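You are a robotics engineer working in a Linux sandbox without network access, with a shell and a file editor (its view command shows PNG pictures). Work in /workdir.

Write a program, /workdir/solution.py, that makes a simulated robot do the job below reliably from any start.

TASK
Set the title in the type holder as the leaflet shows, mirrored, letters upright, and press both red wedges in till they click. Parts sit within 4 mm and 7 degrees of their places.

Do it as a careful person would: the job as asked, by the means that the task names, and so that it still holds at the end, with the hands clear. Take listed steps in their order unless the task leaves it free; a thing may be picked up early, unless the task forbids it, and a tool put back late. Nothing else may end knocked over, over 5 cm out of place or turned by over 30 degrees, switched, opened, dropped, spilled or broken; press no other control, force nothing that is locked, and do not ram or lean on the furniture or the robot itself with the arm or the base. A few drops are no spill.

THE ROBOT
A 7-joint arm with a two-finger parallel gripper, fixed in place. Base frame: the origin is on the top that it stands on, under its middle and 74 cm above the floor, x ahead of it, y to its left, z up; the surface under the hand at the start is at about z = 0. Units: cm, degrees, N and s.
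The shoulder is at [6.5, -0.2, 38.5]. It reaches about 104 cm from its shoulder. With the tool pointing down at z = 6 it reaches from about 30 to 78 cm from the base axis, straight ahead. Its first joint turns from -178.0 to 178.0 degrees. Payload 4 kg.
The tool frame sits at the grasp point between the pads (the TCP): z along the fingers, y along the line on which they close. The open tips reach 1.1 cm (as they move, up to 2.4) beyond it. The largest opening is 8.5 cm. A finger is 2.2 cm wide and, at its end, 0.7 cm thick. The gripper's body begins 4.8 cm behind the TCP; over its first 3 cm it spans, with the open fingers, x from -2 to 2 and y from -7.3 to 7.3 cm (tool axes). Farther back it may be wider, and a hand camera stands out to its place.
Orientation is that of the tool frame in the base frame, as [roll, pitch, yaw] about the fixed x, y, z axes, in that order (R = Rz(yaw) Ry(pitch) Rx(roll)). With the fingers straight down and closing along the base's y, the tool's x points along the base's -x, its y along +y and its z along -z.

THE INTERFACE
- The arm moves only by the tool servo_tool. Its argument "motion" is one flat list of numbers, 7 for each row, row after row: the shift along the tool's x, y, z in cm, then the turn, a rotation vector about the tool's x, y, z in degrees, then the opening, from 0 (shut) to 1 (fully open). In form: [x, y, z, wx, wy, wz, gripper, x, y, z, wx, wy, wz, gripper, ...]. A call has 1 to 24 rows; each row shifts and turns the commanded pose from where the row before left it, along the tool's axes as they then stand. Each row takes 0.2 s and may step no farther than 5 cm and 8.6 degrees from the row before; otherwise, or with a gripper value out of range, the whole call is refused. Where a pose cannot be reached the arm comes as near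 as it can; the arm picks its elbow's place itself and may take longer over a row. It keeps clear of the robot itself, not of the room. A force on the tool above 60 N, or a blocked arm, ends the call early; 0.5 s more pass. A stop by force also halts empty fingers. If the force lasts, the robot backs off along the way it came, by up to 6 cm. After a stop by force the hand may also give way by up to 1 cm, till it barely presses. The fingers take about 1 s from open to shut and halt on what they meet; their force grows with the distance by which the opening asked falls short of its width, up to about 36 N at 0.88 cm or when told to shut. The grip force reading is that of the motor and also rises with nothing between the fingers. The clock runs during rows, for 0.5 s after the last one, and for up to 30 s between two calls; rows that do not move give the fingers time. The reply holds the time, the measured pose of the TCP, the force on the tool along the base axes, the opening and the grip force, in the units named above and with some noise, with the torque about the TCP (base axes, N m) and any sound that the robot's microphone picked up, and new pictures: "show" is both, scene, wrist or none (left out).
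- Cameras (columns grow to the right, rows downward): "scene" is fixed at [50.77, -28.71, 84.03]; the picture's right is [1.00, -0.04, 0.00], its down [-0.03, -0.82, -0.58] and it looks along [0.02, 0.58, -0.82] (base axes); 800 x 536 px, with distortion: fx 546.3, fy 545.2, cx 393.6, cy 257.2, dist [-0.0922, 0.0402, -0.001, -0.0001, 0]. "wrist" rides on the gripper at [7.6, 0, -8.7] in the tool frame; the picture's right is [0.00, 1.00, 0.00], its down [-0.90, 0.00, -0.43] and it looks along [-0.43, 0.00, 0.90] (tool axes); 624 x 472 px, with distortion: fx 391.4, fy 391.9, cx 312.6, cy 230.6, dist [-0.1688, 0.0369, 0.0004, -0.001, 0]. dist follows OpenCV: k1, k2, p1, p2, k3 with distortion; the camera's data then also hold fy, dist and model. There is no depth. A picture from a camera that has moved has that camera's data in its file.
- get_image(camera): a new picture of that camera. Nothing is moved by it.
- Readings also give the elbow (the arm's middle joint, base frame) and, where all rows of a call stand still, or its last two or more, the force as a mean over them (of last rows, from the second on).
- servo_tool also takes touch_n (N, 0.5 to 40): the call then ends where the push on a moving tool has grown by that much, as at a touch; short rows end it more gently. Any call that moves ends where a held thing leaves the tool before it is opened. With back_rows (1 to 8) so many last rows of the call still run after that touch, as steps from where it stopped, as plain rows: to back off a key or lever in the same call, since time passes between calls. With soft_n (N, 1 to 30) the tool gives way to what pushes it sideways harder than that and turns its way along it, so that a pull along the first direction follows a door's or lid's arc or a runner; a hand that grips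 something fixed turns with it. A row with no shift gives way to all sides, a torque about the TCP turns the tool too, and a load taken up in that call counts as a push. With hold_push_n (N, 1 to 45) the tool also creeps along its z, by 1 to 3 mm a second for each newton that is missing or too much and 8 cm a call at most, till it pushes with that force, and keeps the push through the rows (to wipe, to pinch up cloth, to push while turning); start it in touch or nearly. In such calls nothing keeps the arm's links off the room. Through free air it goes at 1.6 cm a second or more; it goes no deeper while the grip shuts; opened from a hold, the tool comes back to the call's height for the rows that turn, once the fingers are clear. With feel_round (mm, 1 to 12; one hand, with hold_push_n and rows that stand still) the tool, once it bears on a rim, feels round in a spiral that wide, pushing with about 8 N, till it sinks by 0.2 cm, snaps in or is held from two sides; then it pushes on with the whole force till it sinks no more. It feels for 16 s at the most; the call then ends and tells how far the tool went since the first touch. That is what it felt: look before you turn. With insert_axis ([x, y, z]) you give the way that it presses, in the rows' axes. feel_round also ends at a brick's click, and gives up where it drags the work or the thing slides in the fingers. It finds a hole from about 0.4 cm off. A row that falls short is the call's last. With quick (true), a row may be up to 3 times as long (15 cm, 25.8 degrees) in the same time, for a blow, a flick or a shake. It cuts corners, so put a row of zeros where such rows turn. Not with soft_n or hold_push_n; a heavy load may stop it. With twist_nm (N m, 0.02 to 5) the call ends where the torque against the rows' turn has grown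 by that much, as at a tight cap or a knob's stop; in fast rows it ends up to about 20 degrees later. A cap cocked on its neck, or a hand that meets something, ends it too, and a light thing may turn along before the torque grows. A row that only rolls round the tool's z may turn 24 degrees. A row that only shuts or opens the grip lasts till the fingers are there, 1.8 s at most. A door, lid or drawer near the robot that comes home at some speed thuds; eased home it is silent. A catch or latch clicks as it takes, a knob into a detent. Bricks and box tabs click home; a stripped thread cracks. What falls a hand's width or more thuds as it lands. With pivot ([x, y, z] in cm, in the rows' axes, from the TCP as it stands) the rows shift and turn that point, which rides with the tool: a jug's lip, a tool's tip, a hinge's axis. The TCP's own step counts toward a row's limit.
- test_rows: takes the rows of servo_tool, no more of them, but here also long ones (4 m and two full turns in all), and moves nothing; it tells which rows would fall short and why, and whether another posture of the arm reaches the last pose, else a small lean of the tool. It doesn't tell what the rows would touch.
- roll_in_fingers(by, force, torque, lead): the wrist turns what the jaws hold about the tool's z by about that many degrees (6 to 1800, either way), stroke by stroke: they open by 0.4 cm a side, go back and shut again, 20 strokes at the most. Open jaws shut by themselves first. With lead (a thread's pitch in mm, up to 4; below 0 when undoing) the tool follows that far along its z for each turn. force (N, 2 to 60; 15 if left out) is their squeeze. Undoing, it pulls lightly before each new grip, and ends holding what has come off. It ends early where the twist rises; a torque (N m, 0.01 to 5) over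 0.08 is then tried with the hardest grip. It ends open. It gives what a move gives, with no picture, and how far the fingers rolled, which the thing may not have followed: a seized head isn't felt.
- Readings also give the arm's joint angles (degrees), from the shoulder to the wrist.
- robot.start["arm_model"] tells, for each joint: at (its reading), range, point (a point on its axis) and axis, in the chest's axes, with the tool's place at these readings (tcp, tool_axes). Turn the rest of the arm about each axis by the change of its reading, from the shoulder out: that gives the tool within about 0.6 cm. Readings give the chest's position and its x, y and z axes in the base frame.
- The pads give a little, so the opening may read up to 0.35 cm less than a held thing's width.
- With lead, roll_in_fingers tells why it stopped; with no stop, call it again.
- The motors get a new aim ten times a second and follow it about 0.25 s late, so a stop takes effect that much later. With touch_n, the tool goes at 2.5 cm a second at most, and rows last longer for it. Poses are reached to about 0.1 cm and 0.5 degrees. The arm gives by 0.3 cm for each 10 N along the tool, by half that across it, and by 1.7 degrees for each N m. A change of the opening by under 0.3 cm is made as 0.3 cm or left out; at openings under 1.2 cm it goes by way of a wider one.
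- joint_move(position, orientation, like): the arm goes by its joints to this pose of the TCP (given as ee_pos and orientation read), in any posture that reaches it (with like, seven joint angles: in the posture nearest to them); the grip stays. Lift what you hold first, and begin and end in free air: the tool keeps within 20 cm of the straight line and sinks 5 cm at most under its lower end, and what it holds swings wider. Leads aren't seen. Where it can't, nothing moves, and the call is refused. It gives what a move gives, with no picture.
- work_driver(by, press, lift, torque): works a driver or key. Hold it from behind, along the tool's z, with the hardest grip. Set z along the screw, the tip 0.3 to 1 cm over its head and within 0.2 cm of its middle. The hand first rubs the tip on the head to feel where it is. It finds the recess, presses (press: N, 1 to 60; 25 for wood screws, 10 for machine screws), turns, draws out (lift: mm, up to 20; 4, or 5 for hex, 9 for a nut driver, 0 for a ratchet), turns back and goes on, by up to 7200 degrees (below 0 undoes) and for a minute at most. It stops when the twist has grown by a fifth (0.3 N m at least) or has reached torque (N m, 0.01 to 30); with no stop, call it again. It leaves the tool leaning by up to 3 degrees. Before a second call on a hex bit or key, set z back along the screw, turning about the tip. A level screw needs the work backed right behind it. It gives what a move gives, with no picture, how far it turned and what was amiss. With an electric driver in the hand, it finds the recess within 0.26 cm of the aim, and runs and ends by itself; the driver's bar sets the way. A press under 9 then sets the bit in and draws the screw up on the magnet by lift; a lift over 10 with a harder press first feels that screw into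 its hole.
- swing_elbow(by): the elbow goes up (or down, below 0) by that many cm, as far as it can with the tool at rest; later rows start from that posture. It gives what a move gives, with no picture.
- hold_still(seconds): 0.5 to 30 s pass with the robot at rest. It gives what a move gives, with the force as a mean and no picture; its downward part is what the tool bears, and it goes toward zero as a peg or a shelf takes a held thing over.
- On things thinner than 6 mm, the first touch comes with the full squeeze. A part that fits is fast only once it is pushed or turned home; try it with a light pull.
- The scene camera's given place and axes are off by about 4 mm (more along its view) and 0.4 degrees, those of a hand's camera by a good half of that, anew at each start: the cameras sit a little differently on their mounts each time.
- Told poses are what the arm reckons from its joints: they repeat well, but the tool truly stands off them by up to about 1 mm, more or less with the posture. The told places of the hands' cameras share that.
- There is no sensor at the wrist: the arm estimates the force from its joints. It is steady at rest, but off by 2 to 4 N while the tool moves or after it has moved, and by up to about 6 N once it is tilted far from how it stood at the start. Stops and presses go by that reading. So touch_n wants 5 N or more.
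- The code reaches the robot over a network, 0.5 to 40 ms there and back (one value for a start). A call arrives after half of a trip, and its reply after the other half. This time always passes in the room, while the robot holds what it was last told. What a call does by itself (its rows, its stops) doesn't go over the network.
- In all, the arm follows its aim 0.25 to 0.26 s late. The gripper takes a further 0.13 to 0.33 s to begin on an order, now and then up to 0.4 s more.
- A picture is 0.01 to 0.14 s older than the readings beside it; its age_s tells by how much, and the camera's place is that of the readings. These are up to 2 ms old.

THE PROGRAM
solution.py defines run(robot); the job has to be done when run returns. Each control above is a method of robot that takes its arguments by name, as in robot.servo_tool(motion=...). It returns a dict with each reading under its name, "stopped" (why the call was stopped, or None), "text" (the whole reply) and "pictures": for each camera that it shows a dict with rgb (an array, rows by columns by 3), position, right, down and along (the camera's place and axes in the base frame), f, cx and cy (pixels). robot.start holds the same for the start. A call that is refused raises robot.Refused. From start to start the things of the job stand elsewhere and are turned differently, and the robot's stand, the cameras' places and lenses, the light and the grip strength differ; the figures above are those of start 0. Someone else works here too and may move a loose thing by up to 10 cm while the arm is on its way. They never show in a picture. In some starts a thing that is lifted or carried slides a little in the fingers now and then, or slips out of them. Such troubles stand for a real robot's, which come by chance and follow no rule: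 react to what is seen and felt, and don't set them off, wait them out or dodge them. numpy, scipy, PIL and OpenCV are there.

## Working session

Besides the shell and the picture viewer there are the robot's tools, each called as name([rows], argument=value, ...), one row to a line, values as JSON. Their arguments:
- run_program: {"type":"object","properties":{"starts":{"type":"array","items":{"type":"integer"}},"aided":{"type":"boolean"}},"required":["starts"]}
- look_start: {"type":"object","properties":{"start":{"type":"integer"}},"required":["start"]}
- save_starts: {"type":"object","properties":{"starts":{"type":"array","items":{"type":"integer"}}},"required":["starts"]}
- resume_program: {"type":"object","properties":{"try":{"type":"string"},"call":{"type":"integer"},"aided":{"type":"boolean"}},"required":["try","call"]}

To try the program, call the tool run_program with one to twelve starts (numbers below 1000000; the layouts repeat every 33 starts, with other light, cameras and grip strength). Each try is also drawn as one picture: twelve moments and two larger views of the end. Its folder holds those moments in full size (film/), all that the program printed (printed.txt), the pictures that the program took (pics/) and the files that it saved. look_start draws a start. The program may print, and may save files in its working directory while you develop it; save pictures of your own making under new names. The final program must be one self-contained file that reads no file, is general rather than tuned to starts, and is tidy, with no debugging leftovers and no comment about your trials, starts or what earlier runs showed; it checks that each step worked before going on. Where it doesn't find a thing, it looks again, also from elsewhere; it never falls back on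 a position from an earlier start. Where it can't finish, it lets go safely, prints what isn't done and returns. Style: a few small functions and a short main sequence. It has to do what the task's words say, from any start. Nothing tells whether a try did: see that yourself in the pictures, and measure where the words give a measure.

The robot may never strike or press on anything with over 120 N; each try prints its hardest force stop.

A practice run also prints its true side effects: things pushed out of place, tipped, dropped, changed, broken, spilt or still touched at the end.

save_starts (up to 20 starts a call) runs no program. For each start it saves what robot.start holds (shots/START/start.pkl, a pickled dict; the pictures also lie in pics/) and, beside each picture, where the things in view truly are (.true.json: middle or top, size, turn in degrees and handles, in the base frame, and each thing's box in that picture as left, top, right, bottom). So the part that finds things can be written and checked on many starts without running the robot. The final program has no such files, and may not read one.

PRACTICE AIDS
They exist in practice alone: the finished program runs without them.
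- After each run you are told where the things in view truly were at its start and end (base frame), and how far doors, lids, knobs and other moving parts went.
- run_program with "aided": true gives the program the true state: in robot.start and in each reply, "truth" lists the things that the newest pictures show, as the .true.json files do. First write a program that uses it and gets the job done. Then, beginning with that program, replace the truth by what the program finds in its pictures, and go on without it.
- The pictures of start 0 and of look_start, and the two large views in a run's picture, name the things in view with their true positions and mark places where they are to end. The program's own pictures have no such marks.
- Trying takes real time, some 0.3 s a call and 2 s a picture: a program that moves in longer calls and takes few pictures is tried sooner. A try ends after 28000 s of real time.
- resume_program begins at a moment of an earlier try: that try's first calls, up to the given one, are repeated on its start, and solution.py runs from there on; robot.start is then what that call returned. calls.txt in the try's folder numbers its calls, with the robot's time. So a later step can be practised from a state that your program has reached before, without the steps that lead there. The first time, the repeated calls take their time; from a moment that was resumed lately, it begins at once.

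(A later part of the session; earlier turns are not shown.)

run_program(starts=[113,118,61,64,59,62,49,54], aided=true)

```text
start 113: the program ran to its end; ended at 986 s after 600 calls; force stops 0; side effects: none; picture: runs/022_start113/film.png
truly, at the start (base frame, cm): type holder middle [55.2, 0.4, 1.2], turned 154.0 degrees; letter m type middle [34.7, 0.5, 1.9], turned 36.0 degrees; letter i type middle [38.2, -4.7, 1.9], turned 39.0 degrees; letter n type middle [37.3, -12.7, 1.9], turned 36.0 degrees; letter u type middle [33.8, -7.5, 1.9], turned 37.0 degrees; letter t type middle [26.1, -5.3, 1.9], turned 39.0 degrees; letter e type middle [32.9, -15.6, 1.9], turned 30.0 degrees; letter s type middle [30.4, -2.4, 1.9], turned 30.0 degrees; spacer block middle [66.2, 21.4, 1.8], turned 37.0 degrees; figure two type middle [70.5, 24.3, 1.9], turned 39.0 degrees; figure zero type middle [68.7, 8.2, 1.9], turned 37.0 degrees; figure two type middle [69.6, 16.3, 1.9], turned 36.0 degrees; figure six type middle [61.9, 18.6, 1.9], turned 28.0 degrees; spacer block middle [74.0, 19.2, 1.8], turned 28.0 degrees; locking wedge middle [84.5, 14.4, 0.7], turned 77.0 degrees; locking wedge middle [87.8, 19.4, 0.7], turned -46.0 degrees
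truly, at the end (base frame, cm): type holder middle [55.2, 0.4, 1.2], turned 154.0 degrees; letter m type middle [49.2, 0.4, 2.8], turned 154.0 degrees; letter i type middle [50.7, -0.3, 2.8], turned 154.0 degrees; letter n type middle [51.9, -1.0, 2.8], turned 154.0 degrees; letter u type middle [53.5, -1.8, 2.8], turned 154.0 degrees; letter t type middle [55.0, -2.5, 2.8], turned 154.0 degrees; letter e type middle [56.4, -3.3, 2.8], turned 153.0 degrees; letter s type middle [57.7, -3.9, 2.8], turned 153.0 degrees; spacer block middle [51.7, 4.7, 2.7], turned 154.0 degrees; figure two type middle [56.1, 2.6, 2.8], turned 153.0 degrees; figure zero type middle [54.8, 3.1, 2.8], turned 153.0 degrees; figure two type middle [53.6, 3.7, 2.8], turned 153.0 degrees; figure six type middle [57.3, 2.0, 2.8], turned 154.0 degrees; spacer block middle [59.3, 0.9, 2.7], turned -26.0 degrees; locking wedge middle [59.1, -4.5, 3.1], turned 154.0 degrees; locking wedge middle [61.3, -0.1, 3.1], turned 153.0 degrees

start 118: the program ran to its end; ended at 860 s after 527 calls; force stops 0; side effects: none; picture: runs/022_start118/film.png
truly, at the start (base frame, cm): type holder middle [51.6, 22.2, 1.2], turned -23.0 degrees; letter m type middle [30.1, 17.6, 1.9], turned 47.0 degrees; letter i type middle [34.5, 13.3, 1.9], turned 50.0 degrees; letter n type middle [35.2, 5.2, 1.9], turned 47.0 degrees; letter u type middle [30.8, 9.6, 1.9], turned 48.0 degrees; letter t type middle [22.8, 10.3, 1.9], turned 50.0 degrees; letter e type middle [31.5, 1.5, 1.9], turned 41.0 degrees; letter s type middle [26.4, 14.0, 1.9], turned 41.0 degrees; spacer block middle [56.8, 44.4, 1.8], turned 48.0 degrees; figure two type middle [60.5, 48.1, 1.9], turned 50.0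 degrees; figure zero type middle [61.9, 32.0, 1.9], turned 48.0 degrees; figure two type middle [61.2, 40.0, 1.9], turned 47.0 degrees; figure six type middle [53.2, 40.7, 1.9], turned 39.0 degrees; spacer block middle [64.9, 43.7, 1.8], turned 39.0 degrees; locking wedge middle [79.7, 42.0, 0.7], turned 97.0 degrees; locking wedge middle [73.7, 44.1, 0.7], turned 134.0 degrees
truly, at the end (base frame, cm): type holder middle [51.6, 22.2, 1.2], turned -23.0 degrees; letter m type middle [57.6, 22.6, 2.8], turned -23.0 degrees; letter i type middle [56.1, 23.2, 2.8], turned -23.0 degrees; letter n type middle [54.8, 23.7, 2.8], turned -23.0 degrees; letter u type middle [53.2, 24.5, 2.8], turned -23.0 degrees; letter t type middle [51.7, 25.1, 2.8], turned -23.0 degrees; letter e type middle [50.2, 25.7, 2.8], turned -23.0 degrees; letter s type middle [48.8, 26.3, 2.8], turned -23.0 degrees; spacer block middle [55.4, 18.1, 2.7], turned -23.0 degrees; figure two type middle [51.0, 19.9, 2.8], turned -23.0 degrees; figure zero type middle [52.2, 19.5, 2.8], turned -23.0 degrees; figure two type middle [53.5, 18.9, 2.8], turned -23.0 degrees; figure six type middle [49.7, 20.5, 2.8], turned -23.0 degrees; spacer block middle [47.7, 21.3, 2.7], turned -23.0 degrees; locking wedge middle [45.5, 22.3, 3.1], turned 158.0 degrees; locking wedge middle [47.4, 26.9, 3.1], turned 157.0 degrees

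start 61: the program ran to its end; ended at 1074 s after 629 calls; force stops 0; side effects: none; picture: runs/022_start61/film.png
truly, at the start (base frame, cm): type holder middle [26.7, 46.3, 1.2], turned 15.0 degrees; letter m type middle [33.9, 63.3, 1.9], turned -91.0 degrees; letter i type middle [27.7, 63.5, 1.9], turned -88.0 degrees; letter n type middle [21.8, 69.0, 1.9], turned -91.0 degrees; letter u type middle [28.0, 68.7, 1.9], turned -90.0 degrees; letter t type middle [34.4, 73.7, 1.9], turned -88.0 degrees; letter e type middle [22.0, 74.2, 1.9], turned -97.0 degrees; letter s type middle [34.2, 68.5, 1.9], turned -97.0 degrees; spacer block middle [32.3, 25.5, 1.8], turned -90.0 degrees; figure two type middle [32.0, 20.3, 1.9], turned -88.0 degrees; figure zero type middle [20.1, 31.3, 1.9], turned -90.0 degrees; figure two type middle [26.1, 25.8, 1.9], turned -91.0 degrees; figure six type middle [32.5, 30.7, 1.9], turned -99.0 degrees; spacer block middle [25.8, 20.6, 1.8], turned -99.0 degrees; locking wedge middle [19.9, 26.1, 2.2], turned -93.0 degrees; locking wedge middle [19.6, 20.9, 2.2], turned -93.0 degrees
truly, at the end (base frame, cm): type holder middle [26.7, 46.3, 1.2], turned 15.0 degrees; letter m type middle [31.1, 50.3, 2.8], turned 15.0 degrees; letter i type middle [29.6, 49.9, 2.8], turned 15.0 degrees; letter n type middle [28.2, 49.5, 2.8], turned 15.0 degrees; letter u type middle [26.5, 49.0, 2.8], turned 15.0 degrees; letter t type middle [24.9, 48.6, 2.8], turned 15.0 degrees; letter e type middle [23.4, 48.2, 2.8], turned 15.0 degrees; letter s type middle [21.9, 47.8, 2.8], turned 14.0 degrees; spacer block middle [32.1, 45.3, 2.7], turned 15.0 degrees; figure two type middle [27.5, 44.1, 2.8], turned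 15.0 degrees; figure zero type middle [28.8, 44.5, 2.8], turned 15.0 degrees; figure two type middle [30.1, 44.8, 2.8], turned 15.0 degrees; figure six type middle [26.1, 43.8, 2.8], turned 15.0 degrees; spacer block middle [24.0, 43.1, 2.7], turned 15.0 degrees; locking wedge middle [20.5, 47.4, 3.1], turned -164.0 degrees; locking wedge middle [21.8, 42.6, 3.1], turned 15.0 degrees

start 64: the program ran to its end; ended at 1298 s after 829 calls; force stops 0; side effects: none; picture: runs/022_start64/film.png
truly, at the start (base frame, cm): type holder middle [33.4, 8.6, 1.2], turned -118.0 degrees; letter m type middle [40.0, 24.0, 1.9], turned -97.0 degrees; letter i type middle [33.9, 24.9, 1.9], turned -94.0 degrees; letter n type middle [28.6, 31.0, 1.9], turned -97.0 degrees; letter u type middle [34.7, 30.1, 1.9], turned -96.0 degrees; letter t type middle [41.6, 34.2, 1.9], turned -94.0 degrees; letter e type middle [29.4, 36.2, 1.9], turned -103.0 degrees; letter s type middle [40.8, 29.1, 1.9], turned -103.0 degrees; spacer block middle [34.0, -13.4, 1.8], turned -96.0 degrees; figure two type middle [33.2, -18.5, 1.9], turned -94.0 degrees; figure zero type middle [22.6, -6.3, 1.9], turned -96.0 degrees; figure two type middle [27.9, -12.4, 1.9], turned -97.0 degrees; figure six type middle [34.9, -8.2, 1.9], turned -105.0 degrees; spacer block middle [27.1, -17.5, 1.8], turned -105.0 degrees; locking wedge middle [21.8, -11.4, 2.2], turned -99.0 degrees; locking wedge middle [21.7, -24.3, 0.7], turned -19.0 degrees
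truly, at the end (base frame, cm): type holder middle [33.4, 8.6, 1.2], turned -118.0 degrees; letter m type middle [33.3, 2.6, 2.8], turned -118.0 degrees; letter i type middle [34.0, 4.1, 2.8], turned 62.0 degrees; letter n type middle [34.7, 5.3, 2.8], turned 62.0 degrees; letter u type middle [35.5, 6.9, 2.8], turned -118.0 degrees; letter t type middle [36.3, 8.4, 2.8], turned -118.0 degrees; letter e type middle [37.0, 9.7, 2.8], turned -118.0 degrees; letter s type middle [37.7, 11.0, 2.8], turned -118.0 degrees; spacer block middle [34.0, -13.4, 1.8], turned -96.0 degrees; figure two type middle [33.2, -18.5, 1.9], turned -94.0 degrees; figure zero type middle [22.6, -6.3, 1.9], turned -96.0 degrees; figure two type middle [27.9, -12.4, 1.9], turned -97.0 degrees; figure six type middle [34.9, -8.2, 1.9], turned -105.0 degrees; spacer block middle [27.1, -17.5, 1.8], turned -105.0 degrees; locking wedge middle [21.8, -11.4, 2.2], turned -99.0 degrees; locking wedge middle [21.7, -24.3, 0.7], turned -19.0 degrees
olution.py", line 1296, in _watch
    if arm.reply['clock'] > _LIMIT or _S.get('f', 0) > 14: raise _Abort()
                                                           ^^^^^^^^^^^^^^
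<run_path>._Abort

start 59: the program ran to its end; ended at 1215 s after 732 calls; force stops 0; side effects: none; picture: runs/022_start59/film.png
truly, at the start (base frame, cm): type holder middle [32.2, 44.9, 1.2], turned -49.0 degrees; letter m type middle [21.5, 28.3, 1.9], turned 92.0 degrees; letter i type middle [27.7, 28.3, 1.9], turned 95.0 degrees; letter n type middle [33.9, 23.1, 1.9], turned 92.0 degrees; letter u type middle [27.7, 23.1, 1.9], turned 93.0 degrees; letter t type middle [21.4, 17.9, 1.9], turned 95.0 degrees; letter e type middle [33.8, 17.9, 1.9], turned 86.0 degrees; letter s type middle [21.5, 23.1, 1.9], turned 86.0 degrees; spacer block middle [21.6, 66.1, 1.8], turned 93.0 degrees; figure two type middle [21.7, 71.3, 1.9], turned 95.0 degrees; figure zero type middle [34.0, 60.9, 1.9], turned 93.0 degrees; figure two type middle [27.8, 66.1, 1.9], turned 92.0 degrees; figure six type middle [21.6, 60.9, 1.9], turned 84.0 degrees; spacer block middle [27.9, 71.3, 1.8], turned 84.0 degrees; locking wedge middle [34.0, 66.1, 2.2], turned 90.0 degrees; locking wedge middle [40.1, 75.9, 0.7], turned -6.0 degrees
truly, at the end (base frame, cm): type holder middle [32.2, 44.9, 1.2], turned -49.0 degrees; letter m type middle [37.7, 42.6, 2.8], turned -49.0 degrees; letter i type middle [36.7, 43.8, 2.8], turned -49.0 degrees; letter n type middle [35.7, 44.9, 2.8], turned -49.0 degrees; letter u type middle [34.6, 46.2, 2.8], turned -49.0 degrees; letter t type middle [33.5, 47.5, 2.8], turned -49.0 degrees; letter e type middle [32.5, 48.7, 2.8], turned -49.0 degrees; letter s type middle [31.5, 49.9, 2.8], turned -49.0 degrees; spacer block middle [33.7, 39.6, 2.7], turned -49.0 degrees; figure two type middle [30.6, 43.2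, 2.8], turned -49.0 degrees; figure zero type middle [31.5, 42.2, 2.8], turned -49.0 degrees; figure two type middle [32.4, 41.2, 2.8], turned -49.0 degrees; figure six type middle [29.7, 44.3, 2.8], turned -49.0 degrees; spacer block middle [28.3, 45.9, 2.7], turned -49.0 degrees; locking wedge middle [30.5, 51.0, 3.1], turned -49.0 degrees; locking wedge middle [26.7, 47.7, 3.1], turned 131.0 degrees

start 62: the program ran to its end; ended at 1581 s after 910 calls; force stops 0; side effects: none; picture: runs/022_start62/film.png
truly, at the start (base frame, cm): type holder middle [43.8, 30.7, 1.2], turned 123.0 degrees; letter m type middle [25.3, 21.5, 1.9], turned 62.0 degrees; letter i type middle [30.6, 18.4, 1.9], turned 65.0 degrees; letter n type middle [33.4, 10.8, 1.9], turned 62.0 degrees; letter u type middle [28.0, 13.9, 1.9], turned 63.0 degrees; letter t type middle [20.1, 12.5, 1.9], turned 65.0 degrees; letter e type middle [30.8, 6.3, 1.9], turned 56.0 degrees; letter s type middle [22.7, 17.0, 1.9], turned 56.0 degrees; spacer block middle [44.2, 54.2, 1.8], turned 63.0 degrees; figure two type middle [46.8, 58.7, 1.9], turned 65.0 degrees; figure zero type middle [52.3, 43.5, 1.9], turned 63.0 degrees; figure two type middle [49.6, 51.1, 1.9], turned 62.0 degrees; figure six type middle [41.6, 49.7, 1.9], turned 54.0 degrees; spacer block middle [52.2, 55.6, 1.8], turned 54.0 degrees; locking wedge middle [63.1, 62.1, 0.7], turned 67.0 degrees; locking wedge middle [60.5, 58.3, 0.7], turned 152.0 degrees
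truly, at the end (base frame, cm): type holder middle [43.8, 30.7, 1.2], turned 123.0 degrees; letter m type middle [38.7, 33.7, 2.8], turned 123.0 degrees; letter i type middle [39.5, 32.3, 2.8], turned 123.0 degrees; letter n type middle [40.3, 31.1, 2.8], turned 123.0 degrees; letter u type middle [41.3, 29.7, 2.8], turned 123.0 degrees; letter t type middle [42.1, 28.2, 2.8], turned 123.0 degrees; letter e type middle [43.0, 26.9, 2.8], turned 122.0 degrees; letter s type middle [43.8, 25.7, 2.8], turned 123.0 degrees; spacer block middle [43.0, 36.1, 2.7], turned 123.0 degrees; figure two type middle [44.2, 34.4, 2.8], turned 123.0 degrees; figure zero type middle [44.9, 33.2, 2.8], turned 123.0 degrees; figure two type middle [45.6, 32.2, 2.8], turned 123.0 degrees; figure six type middle [46.4, 31.0, 2.8], turned 123.0 degrees; spacer block middle [47.6, 29.1, 2.7], turned 123.0 degrees; locking wedge middle [48.8, 27.1, 3.1], turned 123.0 degrees; locking wedge middle [44.6, 24.4, 3.1], turned -58.0 degrees

start 49: the program ran to its end; ended at 1441 s after 815 calls; force stops 0; side effects: none; picture: runs/022_start49/film.png
truly, at the start (base frame, cm): type holder middle [52.8, 5.4, 1.2], turned -145.0 degrees; letter m type middle [36.0, -0.5, 1.9], turned 34.0 degrees; letter i type middle [39.2, -5.8, 1.9], turned 37.0 degrees; letter n type middle [38.1, -13.8, 1.9], turned 34.0 degrees; letter u type middle [34.8, -8.5, 1.9], turned 35.0 degrees; letter t type middle [27.1, -6.0, 1.9], turned 37.0 degrees; letter e type middle [33.6, -16.5, 1.9], turned 28.0 degrees; letter s type middle [31.6, -3.2, 1.9], turned 28.0 degrees; spacer block middle [68.2, 19.3, 1.8], turned 35.0 degrees; figure two type middle [72.6, 22.0, 1.9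], turned 37.0 degrees; figure zero type middle [70.2, 6.0, 1.9], turned 35.0 degrees; figure two type middle [71.4, 14.0, 1.9], turned 34.0 degrees; figure six type middle [63.7, 16.6, 1.9], turned 26.0 degrees; spacer block middle [75.8, 16.8, 1.8], turned 26.0 degrees; locking wedge middle [91.7, 12.4, 0.7], turned -158.0 degrees; locking wedge middle [86.3, 18.5, 0.7], turned 61.0 degrees
truly, at the end (base frame, cm): type holder middle [52.8, 5.4, 1.2], turned -145.0 degrees; letter m type middle [49.9, 0.2, 2.8], turned -145.0 degrees; letter i type middle [51.2, 1.1, 2.8], turned -145.0 degrees; letter n type middle [52.4, 1.9, 2.8], turned -145.0 degrees; letter u type middle [53.9, 2.9, 2.8], turned -145.0 degrees; letter t type middle [55.2, 3.9, 2.8], turned -145.0 degrees; letter e type middle [56.5, 4.7, 2.8], turned -145.0 degrees; letter s type middle [57.7, 5.6, 2.8], turned -145.0 degrees; spacer block middle [47.4, 4.5, 2.7], turned 35.0 degrees; figure two type middle [51.2, 7.2, 2.8], turned -145.0 degrees; figure zero type middle [50.1, 6.4, 2.8], turned -145.0 degrees; figure two type middle [49.1, 5.6, 2.8], turned -145.0 degrees; figure six type middle [52.4, 7.9, 2.8], turned -145.0 degrees; spacer block middle [54.2, 9.3, 2.7], turned -145.0 degrees; locking wedge middle [56.1, 10.6, 3.1], turned 35.0 degrees; locking wedge middle [59.0, 6.5, 3.1], turned -145.0 degrees

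start 54: the program ran to its end; ended at 1182 s after 699 calls; force stops 0; side effects: none; picture: runs/022_start54/film.png
truly, at the start (base frame, cm): type holder middle [48.2, 10.3, 1.2], turned -107.0 degrees; letter m type middle [30.2, 4.0, 1.9], turned 55.0 degrees; letter i type middle [35.1, 0.3, 1.9], turned 58.0 degrees; letter n type middle [36.8, -7.6, 1.9], turned 55.0 degrees; letter u type middle [31.9, -3.9, 1.9], turned 56.0 degrees; letter t type middle [23.8, -4.2, 1.9], turned 58.0 degrees; letter e type middle [33.7, -11.8, 1.9], turned 49.0 degrees; letter s type middle [27.0, -0.1, 1.9], turned 49.0 degrees; spacer block middle [53.1, 34.1, 1.8], turned 56.0 degrees; figure two type middle [56.3, 38.2, 1.9], turned 58.0 degrees; figure zero type middle [59.8, 22.4, 1.9], turned 56.0 degrees; figure two type middle [58.1, 30.3, 1.9], turned 55.0 degrees; figure six type middle [50.0, 29.9, 1.9], turned 47.0 degrees; spacer block middle [61.2, 34.4, 1.8], turned 47.0 degrees; locking wedge middle [63.0, 26.5, 2.2], turned 53.0 degrees; locking wedge middle [74.9, 37.4, 0.7], turned -72.0 degrees
truly, at the end (base frame, cm): type holder middle [48.2, 10.3, 1.2], turned -107.0 degrees; letter m type middle [49.3, 4.4, 2.8], turned -107.0 degrees; letter i type middle [49.7, 6.0, 2.8], turned -106.0 degrees; letter n type middle [50.1, 7.3, 2.8], turned -106.0 degrees; letter u type middle [50.6, 9.0, 2.8], turned -106.0 degrees; letter t type middle [51.1, 10.6, 2.8], turned -106.0 degrees; letter e type middle [51.5, 12.1, 2.8], turned -105.0 degrees; letter s type middle [51.9, 13.6, 2.8], turned -106.0 degrees; spacer block middle [44.6, 6.2, 2.7], turned -106.0 degrees; figure two type middle [45.9, 10.7, 2.8], turned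 -106.0 degrees; figure zero type middle [45.5, 9.4, 2.8], turned -106.0 degrees; figure two type middle [45.1, 8.2, 2.8], turned -106.0 degrees; figure six type middle [46.3, 12.1, 2.8], turned -106.0 degrees; spacer block middle [46.9, 14.2, 2.7], turned -106.0 degrees; locking wedge middle [52.4, 15.0, 3.1], turned -106.0 degrees; locking wedge middle [47.6, 16.4, 3.1], turned 74.0 degrees
```

```bash
cd /workdir && ls && ls -d runs/* 2>/dev/null | tail -20; python dev/an.py 022 | cut -c1-220 | head -120
```

```text
build.sh
dev
pics
runs
shots
solution.py
src
start0
runs/018_start108
runs/018_start109
runs/018_start111
runs/018_start113
runs/018_start117
runs/018_start118
runs/018_start28
runs/018_start31
runs/018_start53
runs/018_start57
runs/019_start118
runs/020_start118
runs/022_start113
runs/022_start118
runs/022_start49
runs/022_start54
runs/022_start59
runs/022_start61
runs/022_start62
runs/022_start64
== 022_start113
  185 v19 insert I known=True off[-0.27 -0.03 -0. ] J[ -1 46 -1 105 2 30 -28] 36s 
  318 v31 insert T known=True off[-0.34 -0.02 0. ] J[ 16 51 5 131 -33 -39 -8] 57s 
  944 v92 refit confirm spacer 0.73 d[ 0.05 -0.04] -0.7 TRUE d[-0.06 0.02 0.05] y-26 t0  
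  986 v98 END real 1853s [' press of base, trunk or arm so far: 31 N'] unwinds 2 lowest elbow 35.58 
== 022_start118
  860 v89 END real 1637s [] unwinds 4 lowest elbow 36.41 
== 022_start49
  160 v18 go touch 1.92 above F[0.6, 0.7, 1.7] 5s 
  160 v18 PRINT M: the fingers met something 
  191 v22 go touch 1.94 above F[-0.5, 1.3, 1.9] 5s 
  191 v22 PRINT M: the fingers met something 
  1441 v140 END real 2637s [] unwinds 6 lowest elbow 28.21 inj6
== 022_start54
  1182 v120 END real 2223s [] unwinds 2 lowest elbow 39.1 inj6
== 022_start59
  1215 v124 END real 2227s [] unwinds 2 lowest elbow 27.41 inj6
== 022_start61
  269 v30 PRINT T: the fingers met something 
  338 v38 PRINT T: it slipped out of the fingers 
  1074 v110 END real 1975s [] unwinds 3 lowest elbow 44.62 inj5
== 022_start62
  127 v14 PRINT M: it slipped out of the fingers 
  444 v46 PRINT T: it slipped out of the fingers 
  1045 v109 PRINT 2: it slipped out of the fingers 
  1135 v119 PRINT 2: the fingers did not close on it 
  1581 v159 END real 2920s [] unwinds 8 lowest elbow 30.48 inj5
== 022_start64
  608 v70 PRINT wedge: it found no way there; nothing moved 
  1298 v190 END real 2242s [] unwinds 1 lowest elbow 35.9 inj4
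```

```bash
cd /workdir && cat src/p5.py
```

```text
# ---------------------------------------------------------------- handling

def approach(stance):
    """The stance above the pieces from which the fingers go in to this one."""
    way = tool(stance)[:3, 2]
    return np.r_[stance[:3] - way * max((stance[2] - TRAVEL) / way[2], 4), stance[3:]]


def grasp_options(piece, goals, axes, skews):
    """(cost, stances, grasp) of grasps at its middle that can take the piece to one of the goals, the best first."""
    options = []
    for axis, side, skew in product(axes, (-1, 1), skews):
        across, squared = side * piece.pose[:3, axis], piece.pose.copy()
        closing = frame(rz=bearing(across) + skew)[:3, 0]
        squared[:3, :3] = Rotation.align_vectors(closing, across)[0].as_matrix() @ piece.pose[:3, :3]
        widths = np.array([piece.size[axis], np.abs(closing @ piece.pose[:3, :3]) @ piece.size])
        for lean, (cost, goal) in product(range(-30, 61, 10), goals):
            hand = tool([*squared[:3, 3], bearing(closing) + 90, lean]) @ frame(z=-FINGERTIP)
            grasp = Grasp(inverse(hand) @ squared, inverse(piece.pose) @ hand, None, widths, goal)
            start, end = stance_of(hand), stance_of(goal @ inverse(grasp.held))
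            if abs(across[2]) < 0.72 and abs(goal[2, axis]) < 0.1 and -36 < end[4] < 63:
                stances = np.array([approach(start), start, start + [0, 0, 6, 0, 0], end + [0, 0, 6, 0, 0], end])
                cost += strain(stances).sum() / 2.5 + (abs(lean) + abs(end[4])) / 50 + abs(end[3] - start[3]) / 400
                cost += 3 * abs(across[2]) + abs(skew) / 15 + 0.2 * max(piece.tries - 2, 0) * RANDOM.random()
                options.append((cost, stances, grasp))
    return sorted((option for option in options if np.isfinite(option[0])), key=best)


def fit_fingers(piece, grasp, obstacles):
    """(worth, grasp) with the fingers set for the firmest hold and the most room, at both ends of the way."""
    shifts = grid(np.arange(-2, 2.01, 0.1), [0], np.arange(-1.6, 1.61, 0.1))
    pad = grid(np.arange(-1.05, 1.1, 0.15), [0], FINGERTIP - np.arange(0.05, 3.5, 0.15))
    area = (np.abs(apply(inverse(grasp.held), pad + shifts[:, None])) < piece.size / 2).all(2).sum(1) * 0.15 ** 2
    shifts, area, fits = shifts[area > 0.2], area[area > 0.2], []
    for extra, cost in ((1.4, 0.15), (0.6, 0.65)):
        points, room = hand_points(grasp.widths[0], round(grasp.widths[1] + extra, 1)), np.inf
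        for pose in (piece.pose @ grasp.hand, grasp.goal @ inverse(grasp.held)):
            near = [box for box in obstacles if distance(apply(pose, points), [box]).min() < 3]
            gaps = clearance(apply(pose, points), near)
            close = points[gaps < max(3, gaps.min() + 0.1)]
            room = np.minimum(room, clearance(apply(pose, close + shifts[:, None]), near).min(1))
        worth = np.minimum(area, 2.2) + 0.3 * np.minimum(room, 0.5) - 12 * np.maximum(0.18 - room, 0)
        worth = np.where(room > 0.02, worth - cost - 0.05 * np.abs(shifts[:, 0]), -np.inf)
        shift = frame(*shifts[worth.argmax()])
        fits.append((worth.max(), grasp._replace(held=inverse(shift) @ grasp.held, hand=grasp.hand @ shift,
                                                 opening=grasp.widths[1] + extra)))
    return max(fits, key=best)


def plan_grasp(bench, piece, goals, axes=(0, 1, 2), skews=(0,)):
    """The best grasp that takes the piece to one of the goals, each a (cost, pose); None if there is none."""
    value, choice = -np.inf, None
    for cost, stances, grasp in grasp_options(piece, goals, axes, skews):
        if 2.2 - cost > value and bench.headroom(stances, grasp.widths[0]).min() > 0:
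            worth, grasp = fit_fingers(piece, grasp, bench.obstacles(piece))
            if worth - cost > value:
                value, choice = worth - cost, grasp
    return choice


def pick(bench, piece, grasp, leeway):
    """Has a last look at the piece, takes it and lifts it."""
    arm = bench.arm
    arm.opening = grasp.opening
    bench.travel(approach(stance_of(piece.pose @ grasp.hand)))
    if not bench.confirm([arm.look()], piece, 0.2):
        raise Trouble("it is no longer where it was")
    stance = stance_of(piece.pose @ grasp.hand, arm.twist())
    arm.go(approach(stance))
    if arm.go(stance, pace=0.5, touch=8) and arm.stance[2] > stance[2] + 0.4:
        raise Trouble("the fingers met something")
    held = grasp.held.copy()
    held[[0, 2], 3] += (inverse(arm.pose()) @ tool(stance))[[0, 2], 3]
    if not grasp.widths[0] - leeway < arm.grip(0) < grasp.widths[1] + leeway:
        arm.grip(grasp.opening)
        raise Trouble("the fingers did not close on it")
    arm.held, arm.clicked = held, False
    arm.rise()


def release(arm, piece):
    piece.pose, arm.held = arm.pose() @ arm.held, None
    piece.trail.append(piece.pose)
    arm.grip(arm.reply["grip_width"] + 1.2)
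    arm.rise()


def put_down(bench, piece, goals):
    """Sets the held piece down by touch at one of these poses; it is looked at afresh before it is used."""
    arm = bench.arm
    stance = arm.handiest(goals @ inverse(arm.held))
    bench.travel(arm.raised(stance), piece)
    if not arm.go(stance + [0, 0, 1.2, 0, 0], pace=0.5, touch=7):
        arm.go(stance, pace=0.25, touch=6)
    release(arm, piece)
    piece.known = False


def insert(bench, piece, place):
    """Lowers the held piece into its slot, a little short of its place, and slides it up to its neighbour."""
    arm, gap, twist = bench.arm, 0 if piece.name == "wedge" else 0.4, 0

    def stance(x=0, y=0, z=0):
        return stance_of(bench.holder @ frame(x, y, z) @ place @ inverse(arm.held), twist)

    bench.travel(arm.raised(stance(-gap)), piece)
    twist = arm.twist()
    bench.check_holder([arm.look()])
    bench.travel(arm.raised(stance(-gap)), piece)
    if not gap and not arm.go(stance(-0.4, 0, 3.5), stance(-0.4, 0, 1.4), pace=0.5, touch=7):
        arm.go(stance(0.08, 0, 1.4), stance(0, 0, 1.4), pace=0.15)  # a wedge closes up the line from above the slot
    for x, y in ((0, 0), (0, 0.08), (0, -0.08), (-0.1, 0), (0.1, 0), (-0.1, 0.14), (-0.1, -0.14)):
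        if not arm.go(stance(x - gap, y, 1.4), pace=0.5, touch=7):
            arm.go(stance(x - gap, y, 0.06), pace=0.2, touch=6)
        height = arm.stance[2] - stance()[2]
        if height < 0.55:
            break
        arm.go(arm.stance + [0, 0, 0.6, 0, 0])
    else:
        raise Trouble("it does not go into its slot")
    if gap:
        arm.go(stance(0, y, max(height, 0.08)), pace=0.15)
    release(arm, piece)
    piece.pose, view = bench.holder @ place, arm.look()
    bench.check_holder([view])
    bench.confirm([view], piece)


def press(bench, wedge):
    """Presses a wedge down with the shut fingertips, harder and harder, till it clicks."""
    arm = bench.arm
    top = arm.handiest(wedge.pose @ frame(z=wedge.size[2] / 2 + FINGERTIP, rz=(0, 90, 180, 270)) @ frame(rx=180))
    arm.grip(0)
    bench.travel(arm.raised(top + [0, 0, 3, 0, 0]))
    resting = arm.reply["wrist_force"][2]
    arm.go(top - [0, 0, 0.5, 0, 0], pace=0.25, touch=6)
    for _ in range(20):
        deeper = arm.rows([np.r_[top[:2], arm.stance[2] - 0.2, top[3:]]])  # also undoes the arm's sideways sag
        at_limit = arm.reply["wrist_force"][2] - resting > 50 or arm.stance[2] < top[2] - 0.8
        if arm.clicked or at_limit or arm.send(deeper):
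            break
    arm.send(arm.straight(4, -1))
    arm.rise()
    if not arm.clicked:
        raise Trouble("it did not click")


def let_go(bench, piece):
    """After trouble: brings the hand up clear, and sets down what it still holds."""
    arm = bench.arm
    for _ in range(3):
        with suppress(Trouble, arm.robot.Refused):
            if arm.held is not None and arm.reply["grip_width"] < 0.4:
                piece.pose, arm.held = arm.pose() @ arm.held, None
                piece.trail.append(piece.pose)
            arm.rise()
            if arm.held is not None:
                put_down(bench, piece, [goal for _, goal in staging(bench, piece, piece.stand()[:1])])
            return


# ---------------------------------------------------------------- the job

def places_of(line):
    """(name, pose in the holder) of each piece of a line; the wedge takes the middle of what is left."""
    y, names = line
    edge, places = SLOT_END, []
    for name in names:
        width, _, height = Piece(name).size
        x = (edge - SLOT_END) / 2 if name == "wedge" else edge - 0.02 - width / 2
        places.append((name, frame(x, y, SLOT_FLOOR + (height - HOLDER_TOP) / 2)))
        edge = x - width / 2
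    return places


def sits_at(bench, piece, place):
    if not piece.known or not piece.upright():
        return False
    off = inverse(bench.holder @ place) @ piece.pose
    lined_up = off[0, 0] > np.cos(np.radians(8)) if piece.name in FACES else abs(off[0, 0]) > 0.9
    return np.abs(off[:3, 3]).max() < 0.25 and lined_up


def seated(bench, line):
    """The pieces that sit at the places of a line, up to its first gap."""
    pieces = []
    for name, place in places_of(line):
        there = [piece for piece in bench.pieces if piece.name == name and sits_at(bench, piece, place)]
        if not there:
            break
        pieces.append(there[0])
    return pieces


def staging(bench, piece, stands):
    """(cost, pose) of ways to set a piece down on a free spot, at best across the arm's reach."""
    spot = bench.free_spot(piece)
    ahead = bearing(spot[:3, 3] - SHOULDER)
    return [(abs(abs(turn) - 90) / 90 * bool(stand),
             spot @ frame(z=piece.height(STANDS[stand]) / 2, rz=ahead + turn) @ STANDS[stand])
            for stand in stands for turn in range(-135, 181, 45)]


def carry(bench, piece, goals, skews=(0,)):
    """Takes a piece to one of these goals; tells whether it could be grasped for that."""
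    grasp = plan_grasp(bench, piece, goals, skews=skews)
    if grasp:
        pick(bench, piece, grasp, 0.5)
        put_down(bench, piece, [grasp.goal])
    return bool(grasp)


def set_aside(bench, piece):
    """Moves a piece to a free spot, the right way up if it can; tells whether it could be grasped."""
    stand, flat = piece.stand()
    staged = flat and apart(piece.pose, bench.free_spot(piece)) < 8
    choices = [[0]] if piece.headed or staged or stand == 0 else []
    choices += [[1, 2, 3, 4]] * (stand == 5) + [[stand]]
    return (any(carry(bench, piece, staging(bench, piece, stands)) for stands in choices)
            or carry(bench, piece, staging(bench, piece, [stand]), skews=(-42, -28, -14, 14, 28, 42)))


def set_in(bench, piece, place):
    """Takes an upright piece straight to its place; tells whether it could be grasped for that."""
    goals = [(turn / 360, bench.holder @ place @ frame(rz=turn)) for turn in ((0,) if piece.name in FACES else (0, 180))]
    grasp = piece.upright() and plan_grasp(bench, piece, goals, axes=(1,))
    if grasp:
        place = inverse(bench.holder) @ grasp.goal
        pick(bench, piece, grasp, 0.2)
        insert(bench, piece, place)
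    return bool(grasp)


def next_move(bench, line):
    """Clears one stray piece off the holder, or brings the line's next piece one step nearer to its place."""
    name, place = places_of(line)[len(seated(bench, line))]
    loose = [piece for piece in bench.pieces if not any(piece in seated(bench, each) for each in LINES)]
    piece = min((piece for piece in loose if piece.name == name),
                key=lambda twin: apart(twin.pose, bench.holder @ place) + 20 * (not twin.upright()) if twin.known else 0)
    bench.busy = piece
    if not piece.known:
        return bench.locate(piece)
    strays = [other for other in loose if other is not piece and bench.on_holder(other)]
    if not strays and set_in(bench, piece, place):
        return
    hindering = [other for other in bench.pieces if other.known and apart(other.pose, piece.pose) < 4 and not other.locked
                 and other.name not in SPARES]
    for bench.busy in strays + sorted(hindering, key=lambda other: apart(other.pose, piece.pose)):
        if set_aside(bench, bench.busy):
            return bench.locate(bench.busy)
    raise Trouble("it cannot be grasped")


def work_on_line(bench, line):
    """Makes the next move on a line, or looks it over and presses its wedge; tells whether it is locked."""
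    pieces = seated(bench, line)
    if len(pieces) < len(line[1]):
        next_move(bench, line)
    elif not bench.arm.clicked:
        bench.busy = pieces[-1]
        bench.survey(bench.holder @ frame(y=line[0]), 8.5)
        if seated(bench, line) == pieces:
            press(bench, pieces[-1])
    else:
        for piece in pieces:
            piece.locked = True
        return True
    return False


def mind_spare(bench, piece):
    """Stands a spare type up again if it has been upset; tells whether it stands as it did."""
    bench.busy = piece
    bench.locate(piece)
    if piece.upright() and piece.pose[:3, 0] @ piece.trail[0][:3, 0] > np.cos(np.radians(20)):
        return True
    if not carry(bench, piece, [(0, piece.trail[0])]) and not set_aside(bench, piece):
        raise Trouble("it cannot be grasped")
    return False


def persevere(bench, step, subject):
    """Repeats a step till it tells that all is done; after trouble, the piece concerned is looked for afresh."""
    while bench.busy.tries < 30:
        try:
            if step(bench, subject):
                return
        except (Trouble, bench.arm.robot.Refused) as trouble:
            print(f"{bench.busy.name}: {trouble}")
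            bench.busy.known = False
            let_go(bench, bench.busy)
        bench.busy.tries += 1
    raise GiveUp(f"the {bench.busy.name} could not be set")


def run(robot):
    bench, undone = Bench(robot), [" ".join(names) for _, names in LINES] + ["checking the spare types"]
    try:
        bench.get_bearings()
        bench.take_stock()
        for line in LINES:
            persevere(bench, work_on_line, line)
            undone.pop(0)
        for piece in bench.pieces:
            if piece.name in SPARES and piece.trail:
                persevere(bench, mind_spare, piece)
    except (GiveUp, Trouble, robot.Refused) as trouble:
        print(f"Not done, as {trouble}:", "; ".join(undone))
    with suppress(Trouble, robot.Refused):
        bench.arm.go(np.r_[bench.arm.stance[:2], max(20, bench.arm.stance[2]), bench.arm.stance[3:]])
```

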